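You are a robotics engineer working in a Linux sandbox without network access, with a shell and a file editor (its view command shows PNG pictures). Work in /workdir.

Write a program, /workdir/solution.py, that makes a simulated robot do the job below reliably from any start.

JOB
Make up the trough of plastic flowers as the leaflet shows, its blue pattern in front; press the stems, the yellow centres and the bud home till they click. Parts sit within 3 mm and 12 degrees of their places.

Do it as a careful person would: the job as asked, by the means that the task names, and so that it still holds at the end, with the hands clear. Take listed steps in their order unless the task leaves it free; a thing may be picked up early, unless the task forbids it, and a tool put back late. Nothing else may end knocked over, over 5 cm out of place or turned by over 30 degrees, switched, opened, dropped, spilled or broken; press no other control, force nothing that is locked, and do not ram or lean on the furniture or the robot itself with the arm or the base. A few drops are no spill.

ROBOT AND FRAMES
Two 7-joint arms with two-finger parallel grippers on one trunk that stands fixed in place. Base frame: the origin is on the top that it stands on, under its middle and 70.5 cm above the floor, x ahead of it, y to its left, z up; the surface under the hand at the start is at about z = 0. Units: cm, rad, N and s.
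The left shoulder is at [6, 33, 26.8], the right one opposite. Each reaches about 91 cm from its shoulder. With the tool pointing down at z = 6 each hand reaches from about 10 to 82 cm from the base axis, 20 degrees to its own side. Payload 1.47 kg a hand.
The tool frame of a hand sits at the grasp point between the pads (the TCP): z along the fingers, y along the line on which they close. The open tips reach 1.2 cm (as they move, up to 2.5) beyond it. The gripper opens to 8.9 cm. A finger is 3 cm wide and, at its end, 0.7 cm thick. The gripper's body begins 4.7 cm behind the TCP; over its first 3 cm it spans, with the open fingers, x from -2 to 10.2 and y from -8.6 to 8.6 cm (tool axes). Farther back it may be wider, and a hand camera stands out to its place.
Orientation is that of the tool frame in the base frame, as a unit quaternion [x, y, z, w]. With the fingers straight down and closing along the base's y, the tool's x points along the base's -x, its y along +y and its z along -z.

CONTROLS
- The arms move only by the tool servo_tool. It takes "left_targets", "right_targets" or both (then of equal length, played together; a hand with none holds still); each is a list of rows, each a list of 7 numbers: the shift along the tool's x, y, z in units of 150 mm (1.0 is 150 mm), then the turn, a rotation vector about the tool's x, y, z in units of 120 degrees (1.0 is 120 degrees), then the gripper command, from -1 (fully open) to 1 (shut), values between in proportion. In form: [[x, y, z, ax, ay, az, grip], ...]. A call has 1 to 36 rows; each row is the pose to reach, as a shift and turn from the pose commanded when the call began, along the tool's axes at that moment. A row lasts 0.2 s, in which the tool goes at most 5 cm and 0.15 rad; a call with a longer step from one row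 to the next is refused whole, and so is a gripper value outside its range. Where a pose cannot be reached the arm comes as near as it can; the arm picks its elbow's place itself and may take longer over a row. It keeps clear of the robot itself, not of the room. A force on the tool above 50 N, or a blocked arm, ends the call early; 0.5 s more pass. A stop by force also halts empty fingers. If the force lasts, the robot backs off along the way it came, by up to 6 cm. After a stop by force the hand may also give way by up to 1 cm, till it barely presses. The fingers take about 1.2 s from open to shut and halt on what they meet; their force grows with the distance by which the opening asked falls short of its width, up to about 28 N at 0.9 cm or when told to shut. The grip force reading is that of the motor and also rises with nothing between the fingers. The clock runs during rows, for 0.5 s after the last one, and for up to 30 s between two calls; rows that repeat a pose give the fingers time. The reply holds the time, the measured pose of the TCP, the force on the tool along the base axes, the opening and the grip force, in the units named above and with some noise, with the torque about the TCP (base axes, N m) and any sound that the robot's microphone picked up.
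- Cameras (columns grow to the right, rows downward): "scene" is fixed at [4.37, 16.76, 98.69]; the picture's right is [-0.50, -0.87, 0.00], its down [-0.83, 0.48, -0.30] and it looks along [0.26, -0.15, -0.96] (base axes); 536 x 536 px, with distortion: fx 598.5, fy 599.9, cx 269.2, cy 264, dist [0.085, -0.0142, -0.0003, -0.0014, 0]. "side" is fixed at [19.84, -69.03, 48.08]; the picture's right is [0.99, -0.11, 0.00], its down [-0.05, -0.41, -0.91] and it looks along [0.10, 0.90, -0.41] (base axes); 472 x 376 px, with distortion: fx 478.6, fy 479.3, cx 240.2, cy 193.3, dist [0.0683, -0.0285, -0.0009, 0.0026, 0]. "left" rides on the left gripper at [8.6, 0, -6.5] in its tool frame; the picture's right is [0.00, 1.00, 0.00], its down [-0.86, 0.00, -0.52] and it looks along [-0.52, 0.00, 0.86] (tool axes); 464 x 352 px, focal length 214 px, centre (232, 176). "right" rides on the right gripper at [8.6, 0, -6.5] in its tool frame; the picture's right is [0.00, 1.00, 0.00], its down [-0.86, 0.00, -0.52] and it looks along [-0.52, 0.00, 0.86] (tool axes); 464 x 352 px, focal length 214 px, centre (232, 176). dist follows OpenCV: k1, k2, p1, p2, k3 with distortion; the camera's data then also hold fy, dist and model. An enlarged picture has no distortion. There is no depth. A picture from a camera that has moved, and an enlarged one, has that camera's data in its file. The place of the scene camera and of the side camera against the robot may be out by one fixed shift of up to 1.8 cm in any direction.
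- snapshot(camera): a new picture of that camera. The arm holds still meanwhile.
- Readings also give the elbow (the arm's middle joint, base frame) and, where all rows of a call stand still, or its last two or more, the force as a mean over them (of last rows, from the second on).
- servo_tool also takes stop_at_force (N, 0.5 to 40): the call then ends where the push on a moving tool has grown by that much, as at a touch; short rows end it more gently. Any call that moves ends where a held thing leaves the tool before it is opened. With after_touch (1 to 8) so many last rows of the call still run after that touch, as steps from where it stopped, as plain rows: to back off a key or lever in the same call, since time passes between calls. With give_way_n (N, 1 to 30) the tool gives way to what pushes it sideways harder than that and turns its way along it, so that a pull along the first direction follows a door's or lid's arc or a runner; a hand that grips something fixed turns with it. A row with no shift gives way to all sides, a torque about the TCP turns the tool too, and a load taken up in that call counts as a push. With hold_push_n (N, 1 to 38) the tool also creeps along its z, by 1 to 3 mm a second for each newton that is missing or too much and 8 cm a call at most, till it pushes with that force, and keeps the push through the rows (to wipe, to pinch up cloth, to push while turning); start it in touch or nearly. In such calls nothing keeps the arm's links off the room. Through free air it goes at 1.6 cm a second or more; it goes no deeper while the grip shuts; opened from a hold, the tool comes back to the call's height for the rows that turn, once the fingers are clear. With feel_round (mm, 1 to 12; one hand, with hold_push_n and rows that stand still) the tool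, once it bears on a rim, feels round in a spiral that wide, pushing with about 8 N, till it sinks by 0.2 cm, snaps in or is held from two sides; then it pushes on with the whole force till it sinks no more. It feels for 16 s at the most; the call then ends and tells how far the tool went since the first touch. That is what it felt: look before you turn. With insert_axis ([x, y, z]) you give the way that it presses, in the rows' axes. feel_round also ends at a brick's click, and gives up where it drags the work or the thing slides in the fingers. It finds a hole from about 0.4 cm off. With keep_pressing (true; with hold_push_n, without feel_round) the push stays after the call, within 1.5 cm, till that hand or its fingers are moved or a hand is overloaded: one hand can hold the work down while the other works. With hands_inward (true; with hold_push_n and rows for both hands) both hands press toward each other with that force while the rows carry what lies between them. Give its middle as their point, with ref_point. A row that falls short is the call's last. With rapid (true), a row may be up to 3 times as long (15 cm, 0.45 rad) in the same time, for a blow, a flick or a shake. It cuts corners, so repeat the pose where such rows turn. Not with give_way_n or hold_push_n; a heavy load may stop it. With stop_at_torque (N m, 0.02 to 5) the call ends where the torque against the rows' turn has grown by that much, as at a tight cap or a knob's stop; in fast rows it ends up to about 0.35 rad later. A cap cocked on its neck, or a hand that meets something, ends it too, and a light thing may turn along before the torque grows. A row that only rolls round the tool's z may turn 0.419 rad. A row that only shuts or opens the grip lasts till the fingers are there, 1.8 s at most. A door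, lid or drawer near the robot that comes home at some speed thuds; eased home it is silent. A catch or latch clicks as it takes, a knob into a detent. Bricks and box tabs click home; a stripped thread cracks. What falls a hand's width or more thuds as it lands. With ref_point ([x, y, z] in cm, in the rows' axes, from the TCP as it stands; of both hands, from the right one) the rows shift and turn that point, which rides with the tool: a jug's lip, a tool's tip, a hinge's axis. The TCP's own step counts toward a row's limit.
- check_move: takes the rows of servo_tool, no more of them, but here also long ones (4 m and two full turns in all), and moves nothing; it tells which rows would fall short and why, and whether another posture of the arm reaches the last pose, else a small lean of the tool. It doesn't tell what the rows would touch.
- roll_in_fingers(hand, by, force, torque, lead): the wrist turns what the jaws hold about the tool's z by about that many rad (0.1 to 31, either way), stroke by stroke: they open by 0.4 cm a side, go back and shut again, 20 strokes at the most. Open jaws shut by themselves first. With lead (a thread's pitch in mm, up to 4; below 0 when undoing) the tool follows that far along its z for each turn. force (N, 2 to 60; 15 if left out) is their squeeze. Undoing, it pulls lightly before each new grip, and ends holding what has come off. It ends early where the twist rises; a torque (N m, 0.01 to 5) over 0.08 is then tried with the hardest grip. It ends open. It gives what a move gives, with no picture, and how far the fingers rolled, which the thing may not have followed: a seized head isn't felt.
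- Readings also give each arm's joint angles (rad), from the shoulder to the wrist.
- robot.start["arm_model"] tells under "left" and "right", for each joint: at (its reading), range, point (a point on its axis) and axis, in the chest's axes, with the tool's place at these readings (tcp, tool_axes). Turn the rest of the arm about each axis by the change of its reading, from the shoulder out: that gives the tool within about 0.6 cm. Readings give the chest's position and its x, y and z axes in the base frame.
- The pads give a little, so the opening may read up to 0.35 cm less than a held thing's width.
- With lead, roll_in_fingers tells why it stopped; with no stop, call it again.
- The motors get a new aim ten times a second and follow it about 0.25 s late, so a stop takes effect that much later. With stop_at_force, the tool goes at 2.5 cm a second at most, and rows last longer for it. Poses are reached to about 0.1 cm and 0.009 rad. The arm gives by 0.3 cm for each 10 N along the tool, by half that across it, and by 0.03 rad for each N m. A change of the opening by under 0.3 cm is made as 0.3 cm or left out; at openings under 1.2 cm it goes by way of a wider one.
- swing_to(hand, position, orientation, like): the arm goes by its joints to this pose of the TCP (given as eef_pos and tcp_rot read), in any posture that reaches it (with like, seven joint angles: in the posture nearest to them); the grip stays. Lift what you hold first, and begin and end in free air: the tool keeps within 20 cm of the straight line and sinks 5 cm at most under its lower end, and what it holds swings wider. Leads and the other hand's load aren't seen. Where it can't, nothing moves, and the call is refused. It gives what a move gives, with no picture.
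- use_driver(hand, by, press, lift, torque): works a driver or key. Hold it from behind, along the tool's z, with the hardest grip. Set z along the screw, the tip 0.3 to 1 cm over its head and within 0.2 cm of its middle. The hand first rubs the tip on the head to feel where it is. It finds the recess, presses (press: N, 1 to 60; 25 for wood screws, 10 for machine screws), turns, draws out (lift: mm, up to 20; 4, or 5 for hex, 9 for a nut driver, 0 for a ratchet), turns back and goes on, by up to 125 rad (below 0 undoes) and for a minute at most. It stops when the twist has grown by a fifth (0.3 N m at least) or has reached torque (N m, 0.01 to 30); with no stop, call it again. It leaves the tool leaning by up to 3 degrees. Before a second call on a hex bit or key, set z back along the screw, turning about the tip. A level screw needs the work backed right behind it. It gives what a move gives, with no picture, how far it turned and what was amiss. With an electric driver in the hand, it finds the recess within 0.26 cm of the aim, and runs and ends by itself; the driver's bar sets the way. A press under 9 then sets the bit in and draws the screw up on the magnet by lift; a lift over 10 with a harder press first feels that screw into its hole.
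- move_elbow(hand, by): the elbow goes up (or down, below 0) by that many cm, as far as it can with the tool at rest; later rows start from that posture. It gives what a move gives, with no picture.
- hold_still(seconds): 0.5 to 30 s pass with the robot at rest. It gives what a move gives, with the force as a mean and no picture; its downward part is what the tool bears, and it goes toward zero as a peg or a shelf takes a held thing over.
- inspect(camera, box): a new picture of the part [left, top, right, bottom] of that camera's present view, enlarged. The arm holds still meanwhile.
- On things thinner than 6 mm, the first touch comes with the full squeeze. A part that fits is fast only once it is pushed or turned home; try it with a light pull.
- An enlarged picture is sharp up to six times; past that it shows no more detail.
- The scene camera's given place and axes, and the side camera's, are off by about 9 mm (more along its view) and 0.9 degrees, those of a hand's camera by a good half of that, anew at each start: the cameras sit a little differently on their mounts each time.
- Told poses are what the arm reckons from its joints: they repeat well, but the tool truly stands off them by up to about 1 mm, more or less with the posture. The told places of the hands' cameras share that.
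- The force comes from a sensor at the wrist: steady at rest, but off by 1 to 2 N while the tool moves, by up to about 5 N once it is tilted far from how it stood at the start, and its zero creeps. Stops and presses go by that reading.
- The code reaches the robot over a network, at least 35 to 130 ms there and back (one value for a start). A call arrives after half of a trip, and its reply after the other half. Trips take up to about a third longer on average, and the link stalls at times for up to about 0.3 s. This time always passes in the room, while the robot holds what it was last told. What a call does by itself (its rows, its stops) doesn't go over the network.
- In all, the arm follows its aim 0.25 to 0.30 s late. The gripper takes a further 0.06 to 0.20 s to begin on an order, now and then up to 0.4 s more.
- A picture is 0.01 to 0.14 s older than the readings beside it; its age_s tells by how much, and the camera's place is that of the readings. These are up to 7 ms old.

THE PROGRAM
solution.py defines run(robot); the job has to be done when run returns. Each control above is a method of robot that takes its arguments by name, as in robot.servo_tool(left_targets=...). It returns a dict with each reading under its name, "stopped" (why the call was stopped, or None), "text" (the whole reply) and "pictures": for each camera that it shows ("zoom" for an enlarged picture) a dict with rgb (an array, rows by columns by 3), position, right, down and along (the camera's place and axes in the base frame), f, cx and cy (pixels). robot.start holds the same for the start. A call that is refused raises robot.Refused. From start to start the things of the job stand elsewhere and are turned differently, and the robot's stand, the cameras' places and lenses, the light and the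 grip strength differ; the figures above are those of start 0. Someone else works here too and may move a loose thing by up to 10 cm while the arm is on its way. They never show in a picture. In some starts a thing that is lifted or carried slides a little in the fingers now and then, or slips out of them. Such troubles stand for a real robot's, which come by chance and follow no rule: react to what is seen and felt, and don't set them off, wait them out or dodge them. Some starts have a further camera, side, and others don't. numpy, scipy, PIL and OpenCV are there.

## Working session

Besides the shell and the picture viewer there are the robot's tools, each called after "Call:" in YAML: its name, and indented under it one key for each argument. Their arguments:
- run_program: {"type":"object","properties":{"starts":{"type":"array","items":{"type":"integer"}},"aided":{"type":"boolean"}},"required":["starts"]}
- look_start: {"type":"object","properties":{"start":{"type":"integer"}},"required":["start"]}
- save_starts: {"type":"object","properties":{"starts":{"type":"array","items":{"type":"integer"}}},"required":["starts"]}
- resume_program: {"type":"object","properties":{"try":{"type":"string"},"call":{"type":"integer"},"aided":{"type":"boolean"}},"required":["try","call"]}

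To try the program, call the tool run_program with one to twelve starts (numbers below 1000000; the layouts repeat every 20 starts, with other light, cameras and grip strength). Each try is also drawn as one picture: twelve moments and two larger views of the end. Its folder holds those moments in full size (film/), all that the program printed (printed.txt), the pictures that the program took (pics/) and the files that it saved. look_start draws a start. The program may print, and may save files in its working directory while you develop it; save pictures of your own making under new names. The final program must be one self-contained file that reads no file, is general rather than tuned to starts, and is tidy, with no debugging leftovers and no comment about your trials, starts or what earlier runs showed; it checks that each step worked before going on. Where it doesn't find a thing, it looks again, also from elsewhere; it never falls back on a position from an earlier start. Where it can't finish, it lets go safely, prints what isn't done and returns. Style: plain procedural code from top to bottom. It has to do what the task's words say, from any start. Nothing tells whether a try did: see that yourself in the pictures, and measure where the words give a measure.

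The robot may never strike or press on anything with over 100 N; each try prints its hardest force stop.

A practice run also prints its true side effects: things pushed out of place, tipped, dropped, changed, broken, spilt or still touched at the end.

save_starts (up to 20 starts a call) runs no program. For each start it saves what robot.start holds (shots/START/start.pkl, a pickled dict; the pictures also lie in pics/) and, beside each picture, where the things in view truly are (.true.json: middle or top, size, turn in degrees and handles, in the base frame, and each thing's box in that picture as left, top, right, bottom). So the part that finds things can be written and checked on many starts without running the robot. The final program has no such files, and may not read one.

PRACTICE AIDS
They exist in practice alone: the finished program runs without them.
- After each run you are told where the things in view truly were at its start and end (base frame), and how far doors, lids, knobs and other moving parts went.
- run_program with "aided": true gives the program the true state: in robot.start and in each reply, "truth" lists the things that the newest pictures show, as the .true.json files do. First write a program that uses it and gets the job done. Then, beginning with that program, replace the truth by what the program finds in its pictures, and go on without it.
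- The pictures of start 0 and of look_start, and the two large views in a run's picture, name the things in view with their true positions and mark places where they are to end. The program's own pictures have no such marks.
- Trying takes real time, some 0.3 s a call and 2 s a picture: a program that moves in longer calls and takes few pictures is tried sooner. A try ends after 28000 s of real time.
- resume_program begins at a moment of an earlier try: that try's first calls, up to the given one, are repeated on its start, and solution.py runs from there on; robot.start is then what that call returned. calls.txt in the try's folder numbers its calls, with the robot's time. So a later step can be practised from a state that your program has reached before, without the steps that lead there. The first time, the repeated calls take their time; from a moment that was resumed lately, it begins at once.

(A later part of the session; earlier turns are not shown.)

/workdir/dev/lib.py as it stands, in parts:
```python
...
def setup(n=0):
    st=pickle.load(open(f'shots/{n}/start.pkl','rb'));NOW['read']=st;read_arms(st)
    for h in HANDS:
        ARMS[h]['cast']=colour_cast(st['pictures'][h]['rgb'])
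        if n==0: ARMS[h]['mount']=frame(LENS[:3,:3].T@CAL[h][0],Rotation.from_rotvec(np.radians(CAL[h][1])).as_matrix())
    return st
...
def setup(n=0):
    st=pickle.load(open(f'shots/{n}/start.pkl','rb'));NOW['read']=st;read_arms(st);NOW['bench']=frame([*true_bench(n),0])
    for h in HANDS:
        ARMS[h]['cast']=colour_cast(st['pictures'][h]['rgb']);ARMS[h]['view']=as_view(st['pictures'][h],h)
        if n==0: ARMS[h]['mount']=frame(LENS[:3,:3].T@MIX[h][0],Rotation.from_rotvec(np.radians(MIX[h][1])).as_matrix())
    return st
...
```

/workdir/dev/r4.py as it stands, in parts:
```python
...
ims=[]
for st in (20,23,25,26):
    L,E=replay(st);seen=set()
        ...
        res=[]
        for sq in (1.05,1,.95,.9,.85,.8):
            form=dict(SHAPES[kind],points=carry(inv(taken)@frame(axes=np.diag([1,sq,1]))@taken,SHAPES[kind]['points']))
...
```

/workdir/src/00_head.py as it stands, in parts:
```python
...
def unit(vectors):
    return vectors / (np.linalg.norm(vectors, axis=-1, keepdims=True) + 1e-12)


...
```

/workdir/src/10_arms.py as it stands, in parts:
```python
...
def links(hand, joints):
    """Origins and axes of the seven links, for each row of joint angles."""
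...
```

View /workdir/dev/v.png

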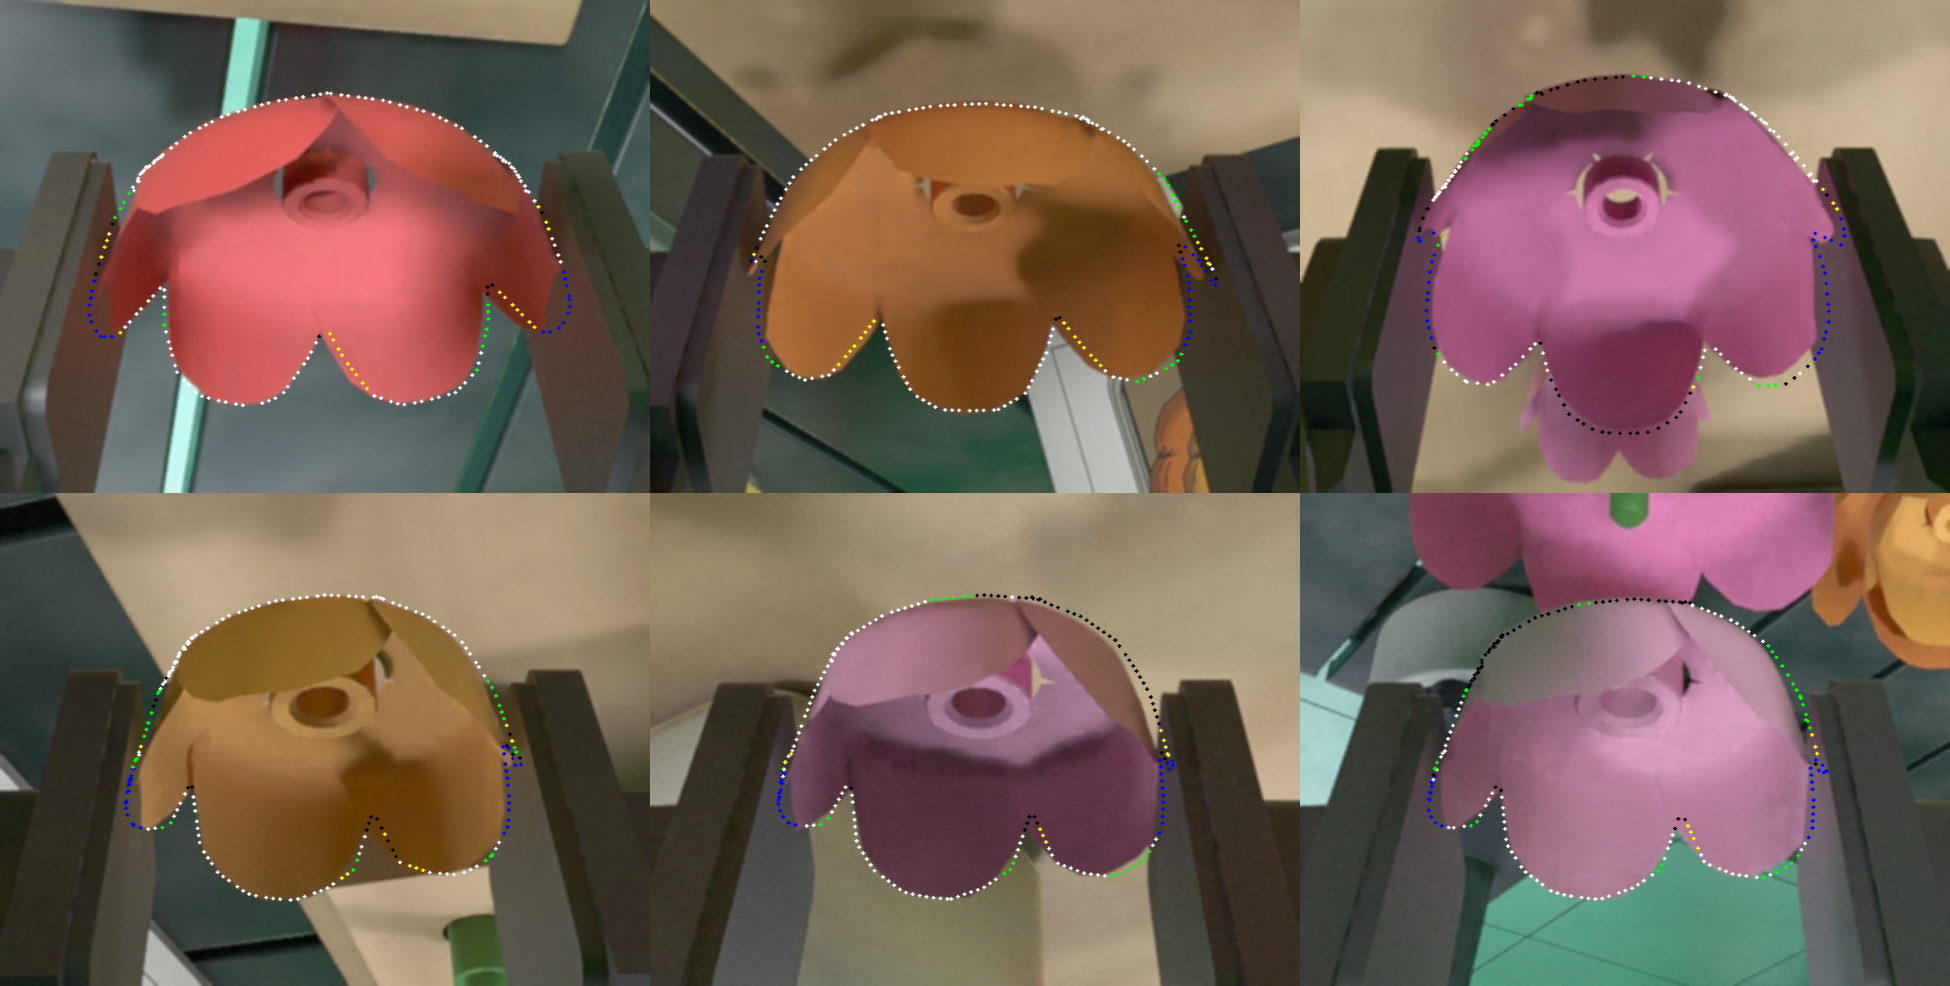

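```bash
cd /workdir; export OMP_NUM_THREADS=1 OPENBLAS_NUM_THREADS=1; sed -e 's/(20,23,25,26)/(23,)/; s/(1.05,1,.95,.9,.85,.8)/(1,.98,.96,.94,.92,.9,.88)/' dev/r4.py > dev/r4b.py; python dev/r4b.py large; python dev/r4b.py small; cat > dev/r8.py <<'E'
exec(open('/workdir/dev/lib.py').read())
import re
setup(0);np.set_printoptions(precision=2)
for st in (20,23,25):
  for l in open(f'runs/023_start{st}/notes.txt'):
    if 'REFUSED' in l:
        a,b=[np.array(x.split(),float) for x in re.findall(r'\[([^\]]*)\]',l)[-2:]]
        Q=np.linspace(a,b,30);o,ax=links('left',Q);z=ax[:,6,:,2];p=o[:,6]
        dev=np.degrees(np.arccos(np.clip((z*unit(np.linspace(z[0],z[-1],30))).sum(1),-1,1))).max()
        print(st,l.split()[0],p[0],p[-1],'sink %.1f'%(min(p[0,2],p[-1,2])-p[:,2].min()),'stray %.0f'%np.linalg.norm(p-np.linspace(p[0],p[-1],30),axis=1).max(),'tilt dev %.0f'%dev,'tilts',np.degrees(np.arccos(-z[[0,-1],2])).round(),'dq',abs(a-b).max().round(1))
E
python dev/r8.py
```

```text
23 886 gap 5.76 F 6.7 w 6.00 [0.75 0.78 0.77 0.72 0.68 0.55 0.4 ] best 0.98 [ 0.11 -0.    0.01] [ 0.  1. -1.]
23 900 gap 5.76 F 6.6 w 6.00 [0.8  0.83 0.81 0.74 0.72 0.66 0.53] best 0.98 [0.04 0.02 0.09] [-0.  0. -0.]
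23 946 gap 5.72 F 13.1 w 5.72 [0.84 0.82 0.82 0.74 0.72 0.6  0.52] best 1 [-0.17 -0.    0.19] [ 1. -0.  1.]
23 968 gap 5.72 F 13.3 w 5.72 [0.81 0.8  0.78 0.78 0.7  0.58 0.5 ] best 1 [-0.14  0.    0.16] [ 0. -0.  0.]
23 1010 gap 5.56 F 10.1 w 5.72 [0.63 0.61 0.57 0.53 0.47 0.42 0.41] best 1 [-0.09 -0.02  0.12] [2. 0. 2.]
23 1027 gap 5.56 F 9.5 w 5.72 [0.9  0.86 0.81 0.72 0.69 0.57 0.45] best 1 [-0.1  -0.    0.13] [ 1. -2. -0.]
23 1078 gap 3.96 F 12.7 w 3.98 [0.86 0.85 0.81 0.76 0.69 0.6  0.52] best 1 [-0.11  0.07  0.13] [ 0. -0.  1.]
23 1096 gap 3.96 F 12.7 w 3.98 [0.79 0.79 0.77 0.77 0.73 0.69 0.52] best 1 [-0.06  0.08  0.08] [ 2. -1.  3.]
23 1138 gap 3.96 F 11.4 w 4.00 [0.82 0.85 0.82 0.79 0.76 0.7  0.51] best 0.98 [-0.05 -0.02  0.03] [-0. -0. -0.]
23 1153 gap 3.96 F 11.5 w 4.00 [0.61 0.64 0.63 0.64 0.58 0.59 0.59] best 0.94 [ 0.05 -0.01 -0.03] [-0. -2.  1.]
23 1153 gap 3.96 F 11.5 w 4.00 [0.71 0.68 0.73 0.68 0.64 0.67 0.61] best 0.96 [ 0.   -0.01  0.  ] [ 0. -1.  1.]
23 1296 gap 3.96 F 12.7 w 3.98 [0.85 0.82 0.8  0.76 0.66 0.57 0.58] best 1 [-0.11  0.02  0.13] [ 1. -0.  1.]
23 1309 gap 3.96 F 12.6 w 3.98 [0.68 0.77 0.71 0.68 0.63 0.55 0.57] best 0.98 [-0.02  0.04  0.04] [ 0. -1.  1.]
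23 1349 gap 3.96 F 11.3 w 4.00 [0.58 0.57 0.61 0.62 0.56 0.54 0.54] best 0.94 [ 0.03 -0.06 -0.04] [-0.  1. -0.]
23 1366 gap 3.96 F 11.6 w 4.00 [0.72 0.66 0.65 0.61 0.6  0.55 0.54] best 1 [-0.16 -0.01  0.13] [0. 0. 1.]
20 235 [43.98  5.4  22.86] [30.15  7.95 37.32] sink 1.1 stray 5 tilt dev 12 tilts [0. 1.] dq 1.6
20 238 [43.83  5.37 27.75] [30.52  7.96 37.29] sink 2.9 stray 7 tilt dev 13 tilts [0. 0.] dq 1.2
20 239 [43.71  5.21 38.63] [30.42  7.91 31.6 ] sink 0.0 stray 6 tilt dev 24 tilts [0. 0.] dq 2.5
20 239 [43.71  5.21 38.63] [30.57  7.95 23.53] sink 0.0 stray 6 tilt dev 13 tilts [0. 0.] dq 1.7
20 239 [43.71  5.21 38.63] [30.52  8.08 23.52] sink 0.1 stray 6 tilt dev 11 tilts [0. 0.] dq 1.1
20 239 [43.71  5.21 38.63] [30.42  7.91 31.6 ] sink 0.0 stray 6 tilt dev 24 tilts [0. 0.] dq 2.5
20 239 [43.71  5.21 38.63] [33.31 35.1  80.01] sink 0.0 stray 13 tilt dev 15 tilts [ 0. 50.] dq 2.1
20 239 [43.71  5.21 38.63] [26.03  6.39 59.51] sink 0.0 stray 4 tilt dev 4 tilts [ 0. 28.] dq 1.0
20 239 [43.71  5.21 38.63] [25.6  30.19 59.69] sink 0.2 stray 8 tilt dev 14 tilts [ 0. 25.] dq 1.6
20 239 [43.71  5.21 38.63] [27.24 -3.46 64.46] sink 0.0 stray 8 tilt dev 1 tilts [ 0. 55.] dq 0.9
23 312 [48.91 31.07 16.35] [32.63 -8.32 29.39] sink 0.0 stray 10 tilt dev 17 tilts [40. 47.] dq 1.5
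23 314 [46.96 10.7  27.08] [27.24 -7.05  5.9 ] sink 0.0 stray 13 tilt dev 29 tilts [51. 15.] dq 2.1
23 314 [46.96 10.7  27.08] [26.82 -6.92 13.59] sink 0.0 stray 15 tilt dev 38 tilts [51. 15.] dq 1.8
23 316 [47.03 10.28 32.29] [26.95 -7.01 13.98] sink 0.0 stray 4 tilt dev 6 tilts [52. 15.] dq 2.3
23 318 [49.95  7.06 44.82] [27.03 -6.84  5.62] sink 0.0 stray 14 tilt dev 29 tilts [72. 15.] dq 1.7
23 318 [49.95  7.06 44.82] [27.24 -7.05  5.9 ] sink 0.0 stray 13 tilt dev 24 tilts [72. 15.] dq 2.1
23 318 [49.95  7.06 44.82] [27.13 -6.7   5.69] sink 0.0 stray 14 tilt dev 32 tilts [72. 15.] dq 1.4
23 318 [49.95  7.06 44.82] [27.26 -6.96  6.07] sink 0.0 stray 9 tilt dev 11 tilts [72. 15.] dq 2.4
23 318 [49.95  7.06 44.82] [37.66 28.5  20.92] sink 0.0 stray 14 tilt dev 31 tilts [72. 15.] dq 3.1
23 318 [49.95  7.06 44.82] [49.83  6.96 67.53] sink 0.0 stray 8 tilt dev 17 tilts [72. 72.] dq 1.3
23 326 [60.05 21.15 34.43] [64.55 11.22 52.82] sink 0.0 stray 9 tilt dev 11 tilts [61. 69.] dq 1.9
23 326 [60.05 21.15 34.43] [37.38 28.32 14.89] sink 0.0 stray 13 tilt dev 32 tilts [61. 15.] dq 2.2
23 326 [60.05 21.15 34.43] [37.51 28.47 14.93] sink 0.0 stray 14 tilt dev 35 tilts [61. 15.] dq 2.4
23 326 [60.05 21.15 34.43] [61.7  30.88 40.68] sink 2.0 stray 9 tilt dev 16 tilts [61. 40.] dq 1.9
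23 326 [60.05 21.15 34.43] [69.18 28.07 36.53] sink 1.3 stray 3 tilt dev 3 tilts [61. 55.] dq 1.4
23 326 [60.05 21.15 34.43] [57.1   2.11 34.83] sink 0.0 stray 3 tilt dev 3 tilts [61. 56.] dq 1.4
23 589 [33.4  34.61  6.73] [43.59  9.31 35.71] sink 0.0 stray 10 tilt dev 15 tilts [30. 65.] dq 1.4
23 592 [51.05 17.94 21.43] [53.29 34.82 42.35] sink 0.0 stray 11 tilt dev 17 tilts [36. 67.] dq 1.6
23 592 [51.05 17.94 21.43] [ 46.62 -12.38  42.02] sink 0.0 stray 10 tilt dev 5 tilts [36. 68.] dq 2.7
23 592 [51.05 17.94 21.43] [45.32 13.73 48.02] sink 0.0 stray 12 tilt dev 23 tilts [36. 69.] dq 1.6
23 595 [53.22  4.8  62.53] [29.78 13.54 27.14] sink 0.0 stray 9 tilt dev 20 tilts [100.  30.] dq 1.4
23 595 [53.22  4.8  62.53] [27.85 -9.51 17.85] sink 0.1 stray 13 tilt dev 13 tilts [100.  40.] dq 2.5
23 595 [53.22  4.8  62.53] [26.81 -7.42  6.1 ] sink 0.0 stray 14 tilt dev 16 tilts [100.  30.] dq 5.0
23 595 [53.22  4.8  62.53] [26.84 -7.13  6.13] sink 0.0 stray 15 tilt dev 19 tilts [100.  30.] dq 4.8
23 595 [53.22  4.8  62.53] [ 43.28 -19.04  45.11] sink 0.2 stray 8 tilt dev 18 tilts [100.  77.] dq 1.3
23 595 [53.22  4.8  62.53] [26.81 -7.42  6.1 ] sink 0.0 stray 14 tilt dev 16 tilts [100.  30.] dq 5.0
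23 595 [53.22  4.8  62.53] [26.84 -7.13  6.13] sink 0.0 stray 15 tilt dev 19 tilts [100.  30.] dq 4.8
23 595 [53.22  4.8  62.53] [65.13  1.54 55.39] sink 1.6 stray 9 tilt dev 20 tilts [100.  80.] dq 2.1
23 595 [53.22  4.8  62.53] [26.56 -7.53 26.04] sink 0.5 stray 14 tilt dev 17 tilts [100.  30.] dq 5.2
23 616 [61.36 -7.17 39.02] [30.62 20.35 21.9 ] sink 0.2 stray 8 tilt dev 20 tilts [54. 30.] dq 2.6
23 621 [58.61 -5.15 54.32] [35.75 31.68 14.09] sink 0.0 stray 14 tilt dev 14 tilts [50. 30.] dq 3.0
23 1419 [20.6  22.36 33.5 ] [55.08  7.97 23.61] sink 0.0 stray 9 tilt dev 28 tilts [ 2. 52.] dq 1.7
23 1422 [53.25 26.7  46.76] [ 34.29 -21.76  24.8 ] sink 0.0 stray 13 tilt dev 21 tilts [80. 35.] dq 1.2
23 1646 [35.64 33.67 13.16] [50.08 -8.01 48.44] sink 0.0 stray 10 tilt dev 12 tilts [31. 73.] dq 2.8
23 1715 [38.67  6.73  6.66] [38.57  6.57 29.36] sink 0.0 stray 7 tilt dev 17 tilts [46. 46.] dq 1.2
25 295 [49.99 17.92 32.33] [49.33  9.47 29.24] sink 0.0 stray 12 tilt dev 27 tilts [56. 26.] dq 2.6
25 298 [42.23  8.55 21.22] [35.17 20.33 26.17] sink 0.0 stray 14 tilt dev 30 tilts [51. 11.] dq 2.2
25 351 [40.52 15.88 15.86] [19.43 30.59 20.11] sink 0.0 stray 6 tilt dev 16 tilts [42.  0.] dq 1.8
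25 434 [32.46 28.61 23.8 ] [19.32 30.43  6.13] sink 0.0 stray 2 tilt dev 0 tilts [17.  0.] dq 1.0
25 434 [32.46 28.61 23.8 ] [19.65 30.38  6.23] sink 0.0 stray 2 tilt dev 1 tilts [17.  0.] dq 1.1
25 434 [32.46 28.61 23.8 ] [19.32 30.43  6.13] sink 0.0 stray 2 tilt dev 0 tilts [17.  0.] dq 1.0
25 434 [32.46 28.61 23.8 ] [19.65 30.38  6.23] sink 0.0 stray 2 tilt dev 1 tilts [17.  0.] dq 1.1
25 494 [25.69 23.29 24.3 ] [19.32 30.43  6.13] sink 0.0 stray 2 tilt dev 1 tilts [26.  0.] dq 0.9
25 495 [25.77 23.47 29.29] [19.65 30.38  6.23] sink 0.0 stray 3 tilt dev 0 tilts [26.  0.] dq 1.0
25 495 [25.77 23.47 29.29] [19.32 30.43  6.13] sink 0.0 stray 3 tilt dev 0 tilts [26.  0.] dq 0.9
25 495 [25.77 23.47 29.29] [19.65 30.38  6.23] sink 0.0 stray 3 tilt dev 0 tilts [26.  0.] dq 1.0
25 522 [28.43 26.59 11.53] [27.62  0.38 23.17] sink 0.0 stray 12 tilt dev 24 tilts [21. 44.] dq 2.0
25 524 [30.95 25.79 15.19] [34.37  5.75 50.39] sink 0.0 stray 15 tilt dev 30 tilts [28. 60.] dq 2.4
25 526 [46.44 17.05 28.77] [37.59 12.48 45.37] sink 0.0 stray 12 tilt dev 24 tilts [51. 57.] dq 2.4
25 527 [45.29  3.63 45.94] [23.89  9.17 27.84] sink 0.0 stray 15 tilt dev 41 tilts [86. 14.] dq 2.7
25 730 [17.68 11.78 24.33] [33.13  6.15 44.21] sink 0.0 stray 12 tilt dev 26 tilts [44. 72.] dq 1.6
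25 730 [17.68 11.78 24.33] [25.1  15.94 29.68] sink 2.6 stray 5 tilt dev 8 tilts [44.  0.] dq 1.4
25 730 [17.68 11.78 24.33] [25.22 15.93 29.85] sink 2.3 stray 5 tilt dev 8 tilts [44.  0.] dq 1.5
25 734 [36.98 -6.19 71.97] [35.23 16.61 26.67] sink 0.0 stray 13 tilt dev 14 tilts [101.  54.] dq 1.8
25 737 [20.3   9.33 84.67] [25.22 15.83 21.68] sink 0.0 stray 35 tilt dev 70 tilts [98.  0.] dq 2.4
```

```bash
cd /workdir; cat dev/dryplan.py; cat dev/mock.py
```

```text
"""plan all 19 moves on the mock's true world: dryplan.py starts..."""
exec(open('/workdir/dev/why.py').read())
for n in map(int,sys.argv[1:]):
    world(n);out=[];t0=time.time()
    for kind,colour,hole in LEAFLET:
        loose=[t for t in THINGS if (t['kind'],t['colour'])==(kind,colour) and 'hole' not in t];t=min(loose,key=lambda t:tilt(t['pose']))
        goal=seat(kind,hole)[0];txt='';t1=time.time();show=os.environ.get('ALL')
        for _ in range(4):
            try: p=choose_plan(t,goal)
            except Trouble: txt+=f"NONE{(middle_of(t)-B[:3,3]).round(0)}T{tilt(t['pose']):.0f}";show=1;break
            h=p['hold'];P=p['put'][0]@h['grasp'];rise=P[2,3]-goal[2,3]
            txt+=f"{p['hand'][0]}{p['cost']:.0f}/{lean(p['way'][0])}{'s'*(len(p['way'])>2)}>{lean(p['put'][0])}"
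            show=show or p['cost']>22 or _>(kind=='centre')
            if p['goal'] is not None: txt+=f"^{rise:.1f}" if rise>.01 else '';break
            txt+=f"T{tilt(P):.0f},"
            t['pose']=resting(kind,frame(P[:3,3])@turned('z',heading(P))) if tilt(P)<(40 if kind=='centre' else 95) else P
        if show or time.time()-t1>12: out.append(f"{kind[:3]}{hole}:{txt}({time.time()-t1:.0f}s)")
        t.update(pose=goal,hole=hole)
    print(n,f'{time.time()-t0:.0f}s',' '.join(out),flush=True)
"""Kinematic stand-in with a flat-colour renderer, for dry runs: mock.py start [seed]"""
import sys,pickle,runpy,numpy as np,os,glob,json,cv2,time
from scipy.spatial.transform import Rotation as Rot
os.chdir('/workdir')
G=runpy.run_path(os.environ.get('SOL','solution.py'))['run'].__globals__
for k in 'frame turned shifted inv carry unit tilt heading SHAPES LENS postures tip_reach pads brick lathe HOLES hand_balls apart PIN wrapped'.split(): globals()[k]=G[k]
N=int(sys.argv[1]);rng=np.random.default_rng(int(sys.argv[2]) if len(sys.argv)>2 else N)
st=pickle.load(open(f'shots/{N}/start.pkl','rb'))
T={}
for f in glob.glob(f'shots/{N}/pics/*.true.json'):
    for t in json.load(open(f))['things']: T[(t['name'],tuple(t['centre']))]=t
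T=list(T.values());c=[t for t in T if t['name']=='long green stem'][0]['centre'];B=frame([c[0]-13.5,c[1]+2.5,0])
RGB=dict(green=(70,135,60),red=(190,45,45),pink=(215,100,160),orange=(225,120,40),yellow=(225,195,50),white=(215,215,210),wood=(175,152,112),dark=(40,42,40),black=(20,20,20),line=(130,125,105),ring=(78,76,68),table=(48,56,52))
def ground(P):
    q=carry(inv(B),P);return np.where((abs(q[...,0]-3)<14.5)&(abs(q[...,1])<27),.8,0)
def rest(kind,pose):
    P=carry(pose,SHAPES[kind]['cloud']);return shifted(pose,[0,0,(ground(P)-P[:,2]).max()])
W=[]
def add(kind,colour,pose): W.append(dict(kind=kind,colour=colour,pose=pose));return W[-1]
add('rack','wood',B@frame([13.5,0,.8]))
for k,y in(('medium',7.5),('short',2.5),('long',-2.5),('bud',-7.5)): add(k,'green',B@frame([13.5,y,.8]))
for t in T:
    n=t['name'];kind=[k for k in('trough','leaf','calyx','large','small','centre','stem') if k in n][0]
    if kind=='stem': continue
    col=[k for k in('red','pink','orange','yellow','white') if k in n] or ['green']
    s=-1 if t['centre'][0]<B[0,3] else 1
    R=turned('y',s*t['tilt'])@turned('z',t['yaw']) if kind!='centre' else turned('z',t['yaw'])@turned('y',90)
    if kind=='leaf' and t['tilt']: R=turned('z',t['yaw'])@turned('x',t['tilt'])
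    w=add(kind,col[0],rest(kind,frame(t['centre'])@R@frame(-SHAPES[kind]['middle'])))
    if kind=='trough': TR=w
EXTRA=pickle.load(open('dev/extra.pkl','rb')).get(N,[]) if os.path.exists('dev/extra.pkl') else []
for P in EXTRA: add('centre','yellow',P)
while sum(w['kind']=='centre' for w in W)<3:
    p=np.r_[B[:2,3]+rng.uniform([-16,-15],[-7,18]),1]
    pts=np.vstack([carry(w['pose'],SHAPES[w['kind']]['cloud']) for w in W])
    if np.linalg.norm(pts[:,:2]-p[:2],axis=1).min()>2 and np.hypot(p[0]-6,p[1]-33)>10 and p[0]>11 and abs(p[0]-B[0,3]+11.5)>1.2: add('centre','yellow',rest('centre',frame(p)@turned('z',rng.uniform(0,360))@turned('y',90)@frame([0,0,-1])))
def tris(pieces,size=9):
    t=np.vstack([p[f] for p,f in pieces]);out=[]
    while len(t):
        l=np.linalg.norm(t-np.roll(t,1,1),axis=2);k=l.argmax(1);ar=np.linalg.norm(np.cross(t[:,1]-t[:,0],t[:,2]-t[:,0]),axis=1);big=(l.max(1)>size)
        out.append(t[~big&(ar>1e-5)]);t=t[big&(ar>1e-3)];k=k[big&(ar>1e-3)];i=np.arange(len(t));a,b,c=t[i,k],t[i,k-1],t[i,k-2];m=(a+b)/2
        t=np.r_[np.stack([a,m,c],1),np.stack([m,b,c],1)]
    return np.vstack(out)
MESH={k:[(tris(v['pieces'],2.5),None,0)] for k,v in SHAPES.items() if k not in('trough','board')}
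MESH['rack']=[(tris(brick(2,9.5,0,3),2),None,-1)]
tt=tris(SHAPES['trough']['pieces'],2);soil=abs(tt[:,:,2]-6.2).max(1)<.01
MESH['trough']=[(tt[~soil],None,-.5),(tt[soil],'wood',-1.2)]+[(tris(lathe([(a,0),(b,0)]))+h,c,.2) for h in HOLES for a,b,c in((.01,.52,'black'),(.52,.62,'line'),(.62,.8,'ring'))]
MESH['bud'].append((tris(lathe([(0.8, 15.93), (0.98, 16.64), (0.81, 17.62), (0.19, 18.54), (0.01, 18.54)])),'white',0))
MOUNT={h:frame(rng.normal(0,.35,3),Rot.from_rotvec(rng.normal(0,.005,3)).as_matrix()) for h in('left','right')}
class Mock:
    Refused=type('Refused',(Exception,),{})
    def __init__(s):
        s.start=st;s.r={k:v for k,v in st.items() if k not in('pictures','arm_model')};s.held={'left':None,'right':None};s.pics=0;s.calls=0
        s.P={h:frame(st[h+'_eef_pos'],Rot.from_quat(st[h+'_tcp_rot']).as_matrix()) for h in s.held};s.cmd=dict(s.P);s.gap={h:8.87 for h in s.held};s.F={h:0 for h in s.held};s.warned=set()
    def reply(s,stopped=None,text=''):
        s.calls+=1;r=dict(s.r,stopped=stopped,text=text)
        for h,P in s.P.items():
            r[h+'_eef_pos']=list(P[:3,3].round(2));r[h+'_tcp_rot']=list(Rot.from_matrix(P[:3,:3]).as_quat().round(3));r[h+'_finger_gap']=s.gap[h];r[h+'_contact_force']=[0,0,s.F[h]];r[h+'_grasp_force']=20. if s.held[h] else 0.1
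        return r
    def warn(s,t):
        if t[:30] not in s.warned: s.warned.add(t[:30]);print('   MOCK',round(s.r['time']),t)
    def put(s,h,P,like):
        Q=postures(h,P,960)
        if not len(Q): s.warn(f'UNREACHABLE {h} {P[:3,3]}');return
        q=Q[np.argmin(((Q-like)**2).sum(1))];s.r[h+'_joint angles']=list(q);s.P[h]=P
        if abs(q-like).max()>.7: s.warn(f'JUMP {h} {P[:3,3]}')
        if s.held[h]: s.held[h]['pose']=P@s.held[h]['g']
    def swing_to(s,hand,position,orientation,like=None):
        s.cmd[hand]=frame(position,Rot.from_quat(orientation).as_matrix());s.put(hand,s.cmd[hand],np.array(like));s.r['time']+=3
        w=s.held[hand]
        if w and rng.random()<float(os.environ.get('SLIP',0)):
            s.held[hand]=None;s.gap[hand]=.1;R=[turned('z',0),turned('x',180)][rng.random()<float(os.environ.get('FLIP',0))] if w['kind'] in('leaf','calyx','large','small') else turned('y',90)
            while 1:
                w['pose']=rest(w['kind'],frame(np.r_[B[:2,3]+rng.uniform([-14,-22],[14,22]),1])@turned('z',rng.uniform(0,360))@R@frame(-SHAPES[w['kind']]['middle']))
                if G['cKDTree'](s.pts(w)[:,:2]).query(carry(w['pose'],SHAPES[w['kind']]['cloud'])[:,:2])[0].min()>.3: break
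            print('   MOCK slip',w['kind'],w['pose'][:3,3],round(tilt(w['pose'])))
        return s.reply()
    def pts(s,*but): return np.vstack([carry(w['pose'],SHAPES[w['kind']]['cloud']) for w in W if not any(w is b for b in but)])
    def floor(s,w,pose):
        """height of the origin at which w comes to rest straight below, and what it sits on"""
        k=w['kind'];o=pose[:3,3]
        if tilt(pose)<8:
            if k in('short','medium','long','bud'):
                for hole in carry(TR['pose'],HOLES):
                    if np.linalg.norm(hole[:2]-o[:2])<.2: return hole[2]-2.5+(0 if w.get('snapped') else .14),'hole'
            for u in W:
                if u['kind'] in('short','medium','long') and u is not w and tilt(u['pose'])<8 and k!='trough':
                    d=np.linalg.norm(u['pose'][:2,3]-o[:2]);top=u['pose'][2,3]+SHAPES[u['kind']]['height']
                    if d<.14 or (d<.4 and o[2]<top-.3):
                        if k=='leaf': return u['pose'][2,3]+4.06,u
                        return top-PIN+dict(calyx=0,large=1.16,small=1.76,centre=2.36 if w.get('snapped') else 2.5)[k],u
                    if d<.9 and o[2]>top-.3: return top,'pin top'
        return rest(k,pose)[2,3],None
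    def depth(s,h,P):
        w=s.held[h]
        if w: pose=P@w['g'];return s.floor(w,pose)[0]-pose[2,3],w
        if s.gap[h]<.3:
            tip=carry(P,[0,0,tip_reach(0)])
            for u in W:
                if u['kind'] in('short','medium','long','bud','centre') and tilt(u['pose'])<8 and np.linalg.norm(u['pose'][:2,3]-tip[:2])<.8 and 0<u['pose'][2,3]+SHAPES[u['kind']]['height']-tip[2]<4 and not(u['kind']!='centre' and any(v['kind']=='centre' and np.linalg.norm(v['pose'][:2,3]-tip[:2])<.8 for v in W)): return u['pose'][2,3]+SHAPES[u['kind']]['height']-tip[2],u
        return -1,None
    def servo_tool(s,left_targets=None,right_targets=None,stop_at_force=None,**kw):
        stopped=None;text=''
        for h,rows in(('left',left_targets),('right',right_targets)):
            if rows is None: continue
            assert 1<=len(rows)<=36
            P0=s.cmd[h];last=np.zeros(7);F0=s.F[h]
            for row in map(np.array,rows):
                assert np.linalg.norm((row-last)[:3])*15<=5.001 and np.linalg.norm((row-last)[3:6])*2.0944<=0.15 and abs(row[6])<=1;last=row
                P=s.cmd[h]=P0@frame(row[:3]*15,Rot.from_rotvec(row[3:6]*2.0944).as_matrix());s.r['time']+=.2
                d,w=s.depth(h,P)
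                if d*13>float(os.environ.get('SNAP',20)) and not w.get('snapped') and s.floor(w,w['pose'])[1] is not None and w['kind'] in('short','medium','long','bud','centre'):
                    w['snapped']=True;text='heard: snap'
                    if not s.held[h]: w['pose']=shifted(w['pose'],[0,0,-.14])
                    d,w=s.depth(h,P)
                s.F[h]=max(d,0)*13;s.put(h,shifted(P,[0,0,max(d,0)]),np.array(s.r[h+'_joint angles']))
                if stop_at_force and s.F[h]-F0>stop_at_force: stopped='the force';break
            want=min((1-row[6])*4.45,8.87);w=s.held[h]
            if w and want>s.gap[h]+.05:
                s.held[h]=None;z,on=s.floor(w,w['pose']);fall=w['pose'][2,3]-z;w['pose']=shifted(w['pose'],[0,0,-fall]);s.F[h]=0;s.cmd[h]=s.P[h]
                if on is None and (tilt(w['pose'])<100 and w['kind'] in('leaf','calyx','large','small') or tilt(w['pose'])<36): w['pose']=rest(w['kind'],frame(w['pose'][:3,3])@turned('z',heading(w['pose'])))
                if fall>3.2 or on=='pin top': s.warn(f"DROP {w['kind']} {fall:.1f} {on if not isinstance(on,dict) else ''}")
                w=None
            if not w:
                for u in W:
                    q=carry(inv(s.P[h])@u['pose'],SHAPES[u['kind']]['cloud']);tip=tip_reach(want)
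                    q=q[(abs(q[:,0])<1.45)&(q[:,2]<tip-.1)&(q[:,2]>tip-4)&(abs(q[:,1])<s.gap[h]/2+.1)]
                    if len(q)>3 and np.ptp(q[:,1])>want and want<s.gap[h]:
                        u['g']=shifted(inv(s.P[h])@u['pose'],[0,-(q[:,1].max()+q[:,1].min())/2,0]);s.held[h]=u;u['pose']=s.P[h]@u['g'];want=np.ptp(q[:,1]);break
                s.gap[h]=want
            b=hand_balls(s.gap[h]);p=carry(s.P[h],b[:,:3]);room=min((G['cKDTree'](s.pts(s.held[h])).query(p)[0]-b[:,3]).min(),(p[:,2]-b[:,3]-ground(p)).min())
            if room<-.08 and s.gap[h]>.3: s.warn(f'TOUCH {h} {s.P[h][:3,3]} {room:.2f}')
            s.r['time']+=.5
        return s.reply(stopped,text)
    def hold_still(s,seconds): s.r['time']+=seconds;return s.reply()
    def render(s,h,box):
        s.pics+=1;k=min(464/(box[2]-box[0]),352/(box[3]-box[1]));size=(round((box[2]-box[0])*k),round((box[3]-box[1])*k));f=213.5*k;c=(np.array([232,176])-box[:2])*k
        told=s.P[h]@LENS;E=inv(told@MOUNT[h]);im=np.full((size[1]*2,size[0]*2,3),RGB['table'],np.uint8)
        def paint(items):
            t=np.vstack([i[0] for i in items]);col=np.vstack([np.tile(RGB[i[1]],(len(i[0]),1)) for i in items]);bias=np.concatenate([np.full(len(i[0]),i[2]) for i in items])
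            n=unit(np.cross(t[:,1]-t[:,0],t[:,2]-t[:,0]));col=col*(.65+.35*abs(n[:,2:]));q=carry(E,t);ok=q[:,:,2].min(1)>1;q,col,bias=q[ok],col[ok],bias[ok]
            u=(q[:,:,:2]/q[:,:,2:]*f+c)*2-.5;ok=(u.max(1)>0).all(1)&(u.min(1)<np.array(size)*2).all(1);d=np.linalg.norm(q.mean(1),axis=1)-bias
            u=np.round(np.clip(u,-1e5,1e5)*16).astype(np.int32)
            for i in np.flatnonzero(ok)[np.argsort(-d[ok])]: cv2.fillConvexPoly(im,u[i],col[i].tolist(),shift=4)
        paint([(carry(B,BT),'wood',0)])
        paint([(carry(w['pose'],t),c_ or w['colour'],b) for w in W for t,c_,b in MESH[w['kind']]]+[(carry(s.P[h],tris(pads(s.gap[h])['pieces'],1.5)),'dark',0)])
        im=cv2.GaussianBlur(cv2.resize(im,size,interpolation=cv2.INTER_AREA).astype(np.float32),(0,0),.6)+rng.normal(0,2,(*size[::-1],3))
        im=np.clip(im,0,255).astype(np.uint8)
        if os.environ.get('PICS'): cv2.imwrite(f'/tmp/mock_{s.pics:03d}.png',im[:,:,::-1])
        return dict(rgb=im,position=told[:3,3],right=told[:3,0],down=told[:3,1],along=told[:3,2],f=f,cx=c[0],cy=c[1])
    def inspect(s,camera,box):
        assert 0<=box[0]<box[2]<=464 and 0<=box[1]<box[3]<=352,box
        return dict(pictures=dict(zoom=s.render(camera,box)))
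    def snapshot(s,camera): return dict(pictures={camera:s.render(camera,[0,0,464,352]) if camera in s.P else st['pictures'][camera]})
BT=tris(SHAPES['board']['pieces'],8)
for h in MOUNT: print('   MOCK mount',h,LENS[:3,:3]@MOUNT[h][:3,3],np.degrees(Rot.from_matrix(MOUNT[h][:3,:3]).as_rotvec()))
os.makedirs(f'/tmp/mock{N}',exist_ok=True);os.chdir(f'/tmp/mock{N}');os.system('rm -f n_*');G['NOTES']=open('notes.txt','w');m=Mock();t=time.time();G['run'](m)
bad=0
for w in W:
    if w['kind'] in('rack','trough'): continue
    z,on=m.floor(w,w['pose']);rel=inv(TR['pose'])@w['pose'];spin=wrapped(heading(rel)-60*(w['kind']=='leaf'),SHAPES[w['kind']]['period'])
    if on is None or abs(z-w['pose'][2,3])>.05 or abs(spin)>8 or (SHAPES[w['kind']]['period']==15 and not w.get('snapped')): bad+=1;print('   MOCK not home',w['kind'],w['colour'],rel[:3,3],round(spin))
print(f'MOCK start {N}: {bad} bad, robot time {m.r["time"]:.0f}, pics {m.pics}, calls {m.calls}, cpu {time.time()-t:.0f}, trough {TR["pose"][:3,3]} {heading(TR["pose"]):.0f}')
```

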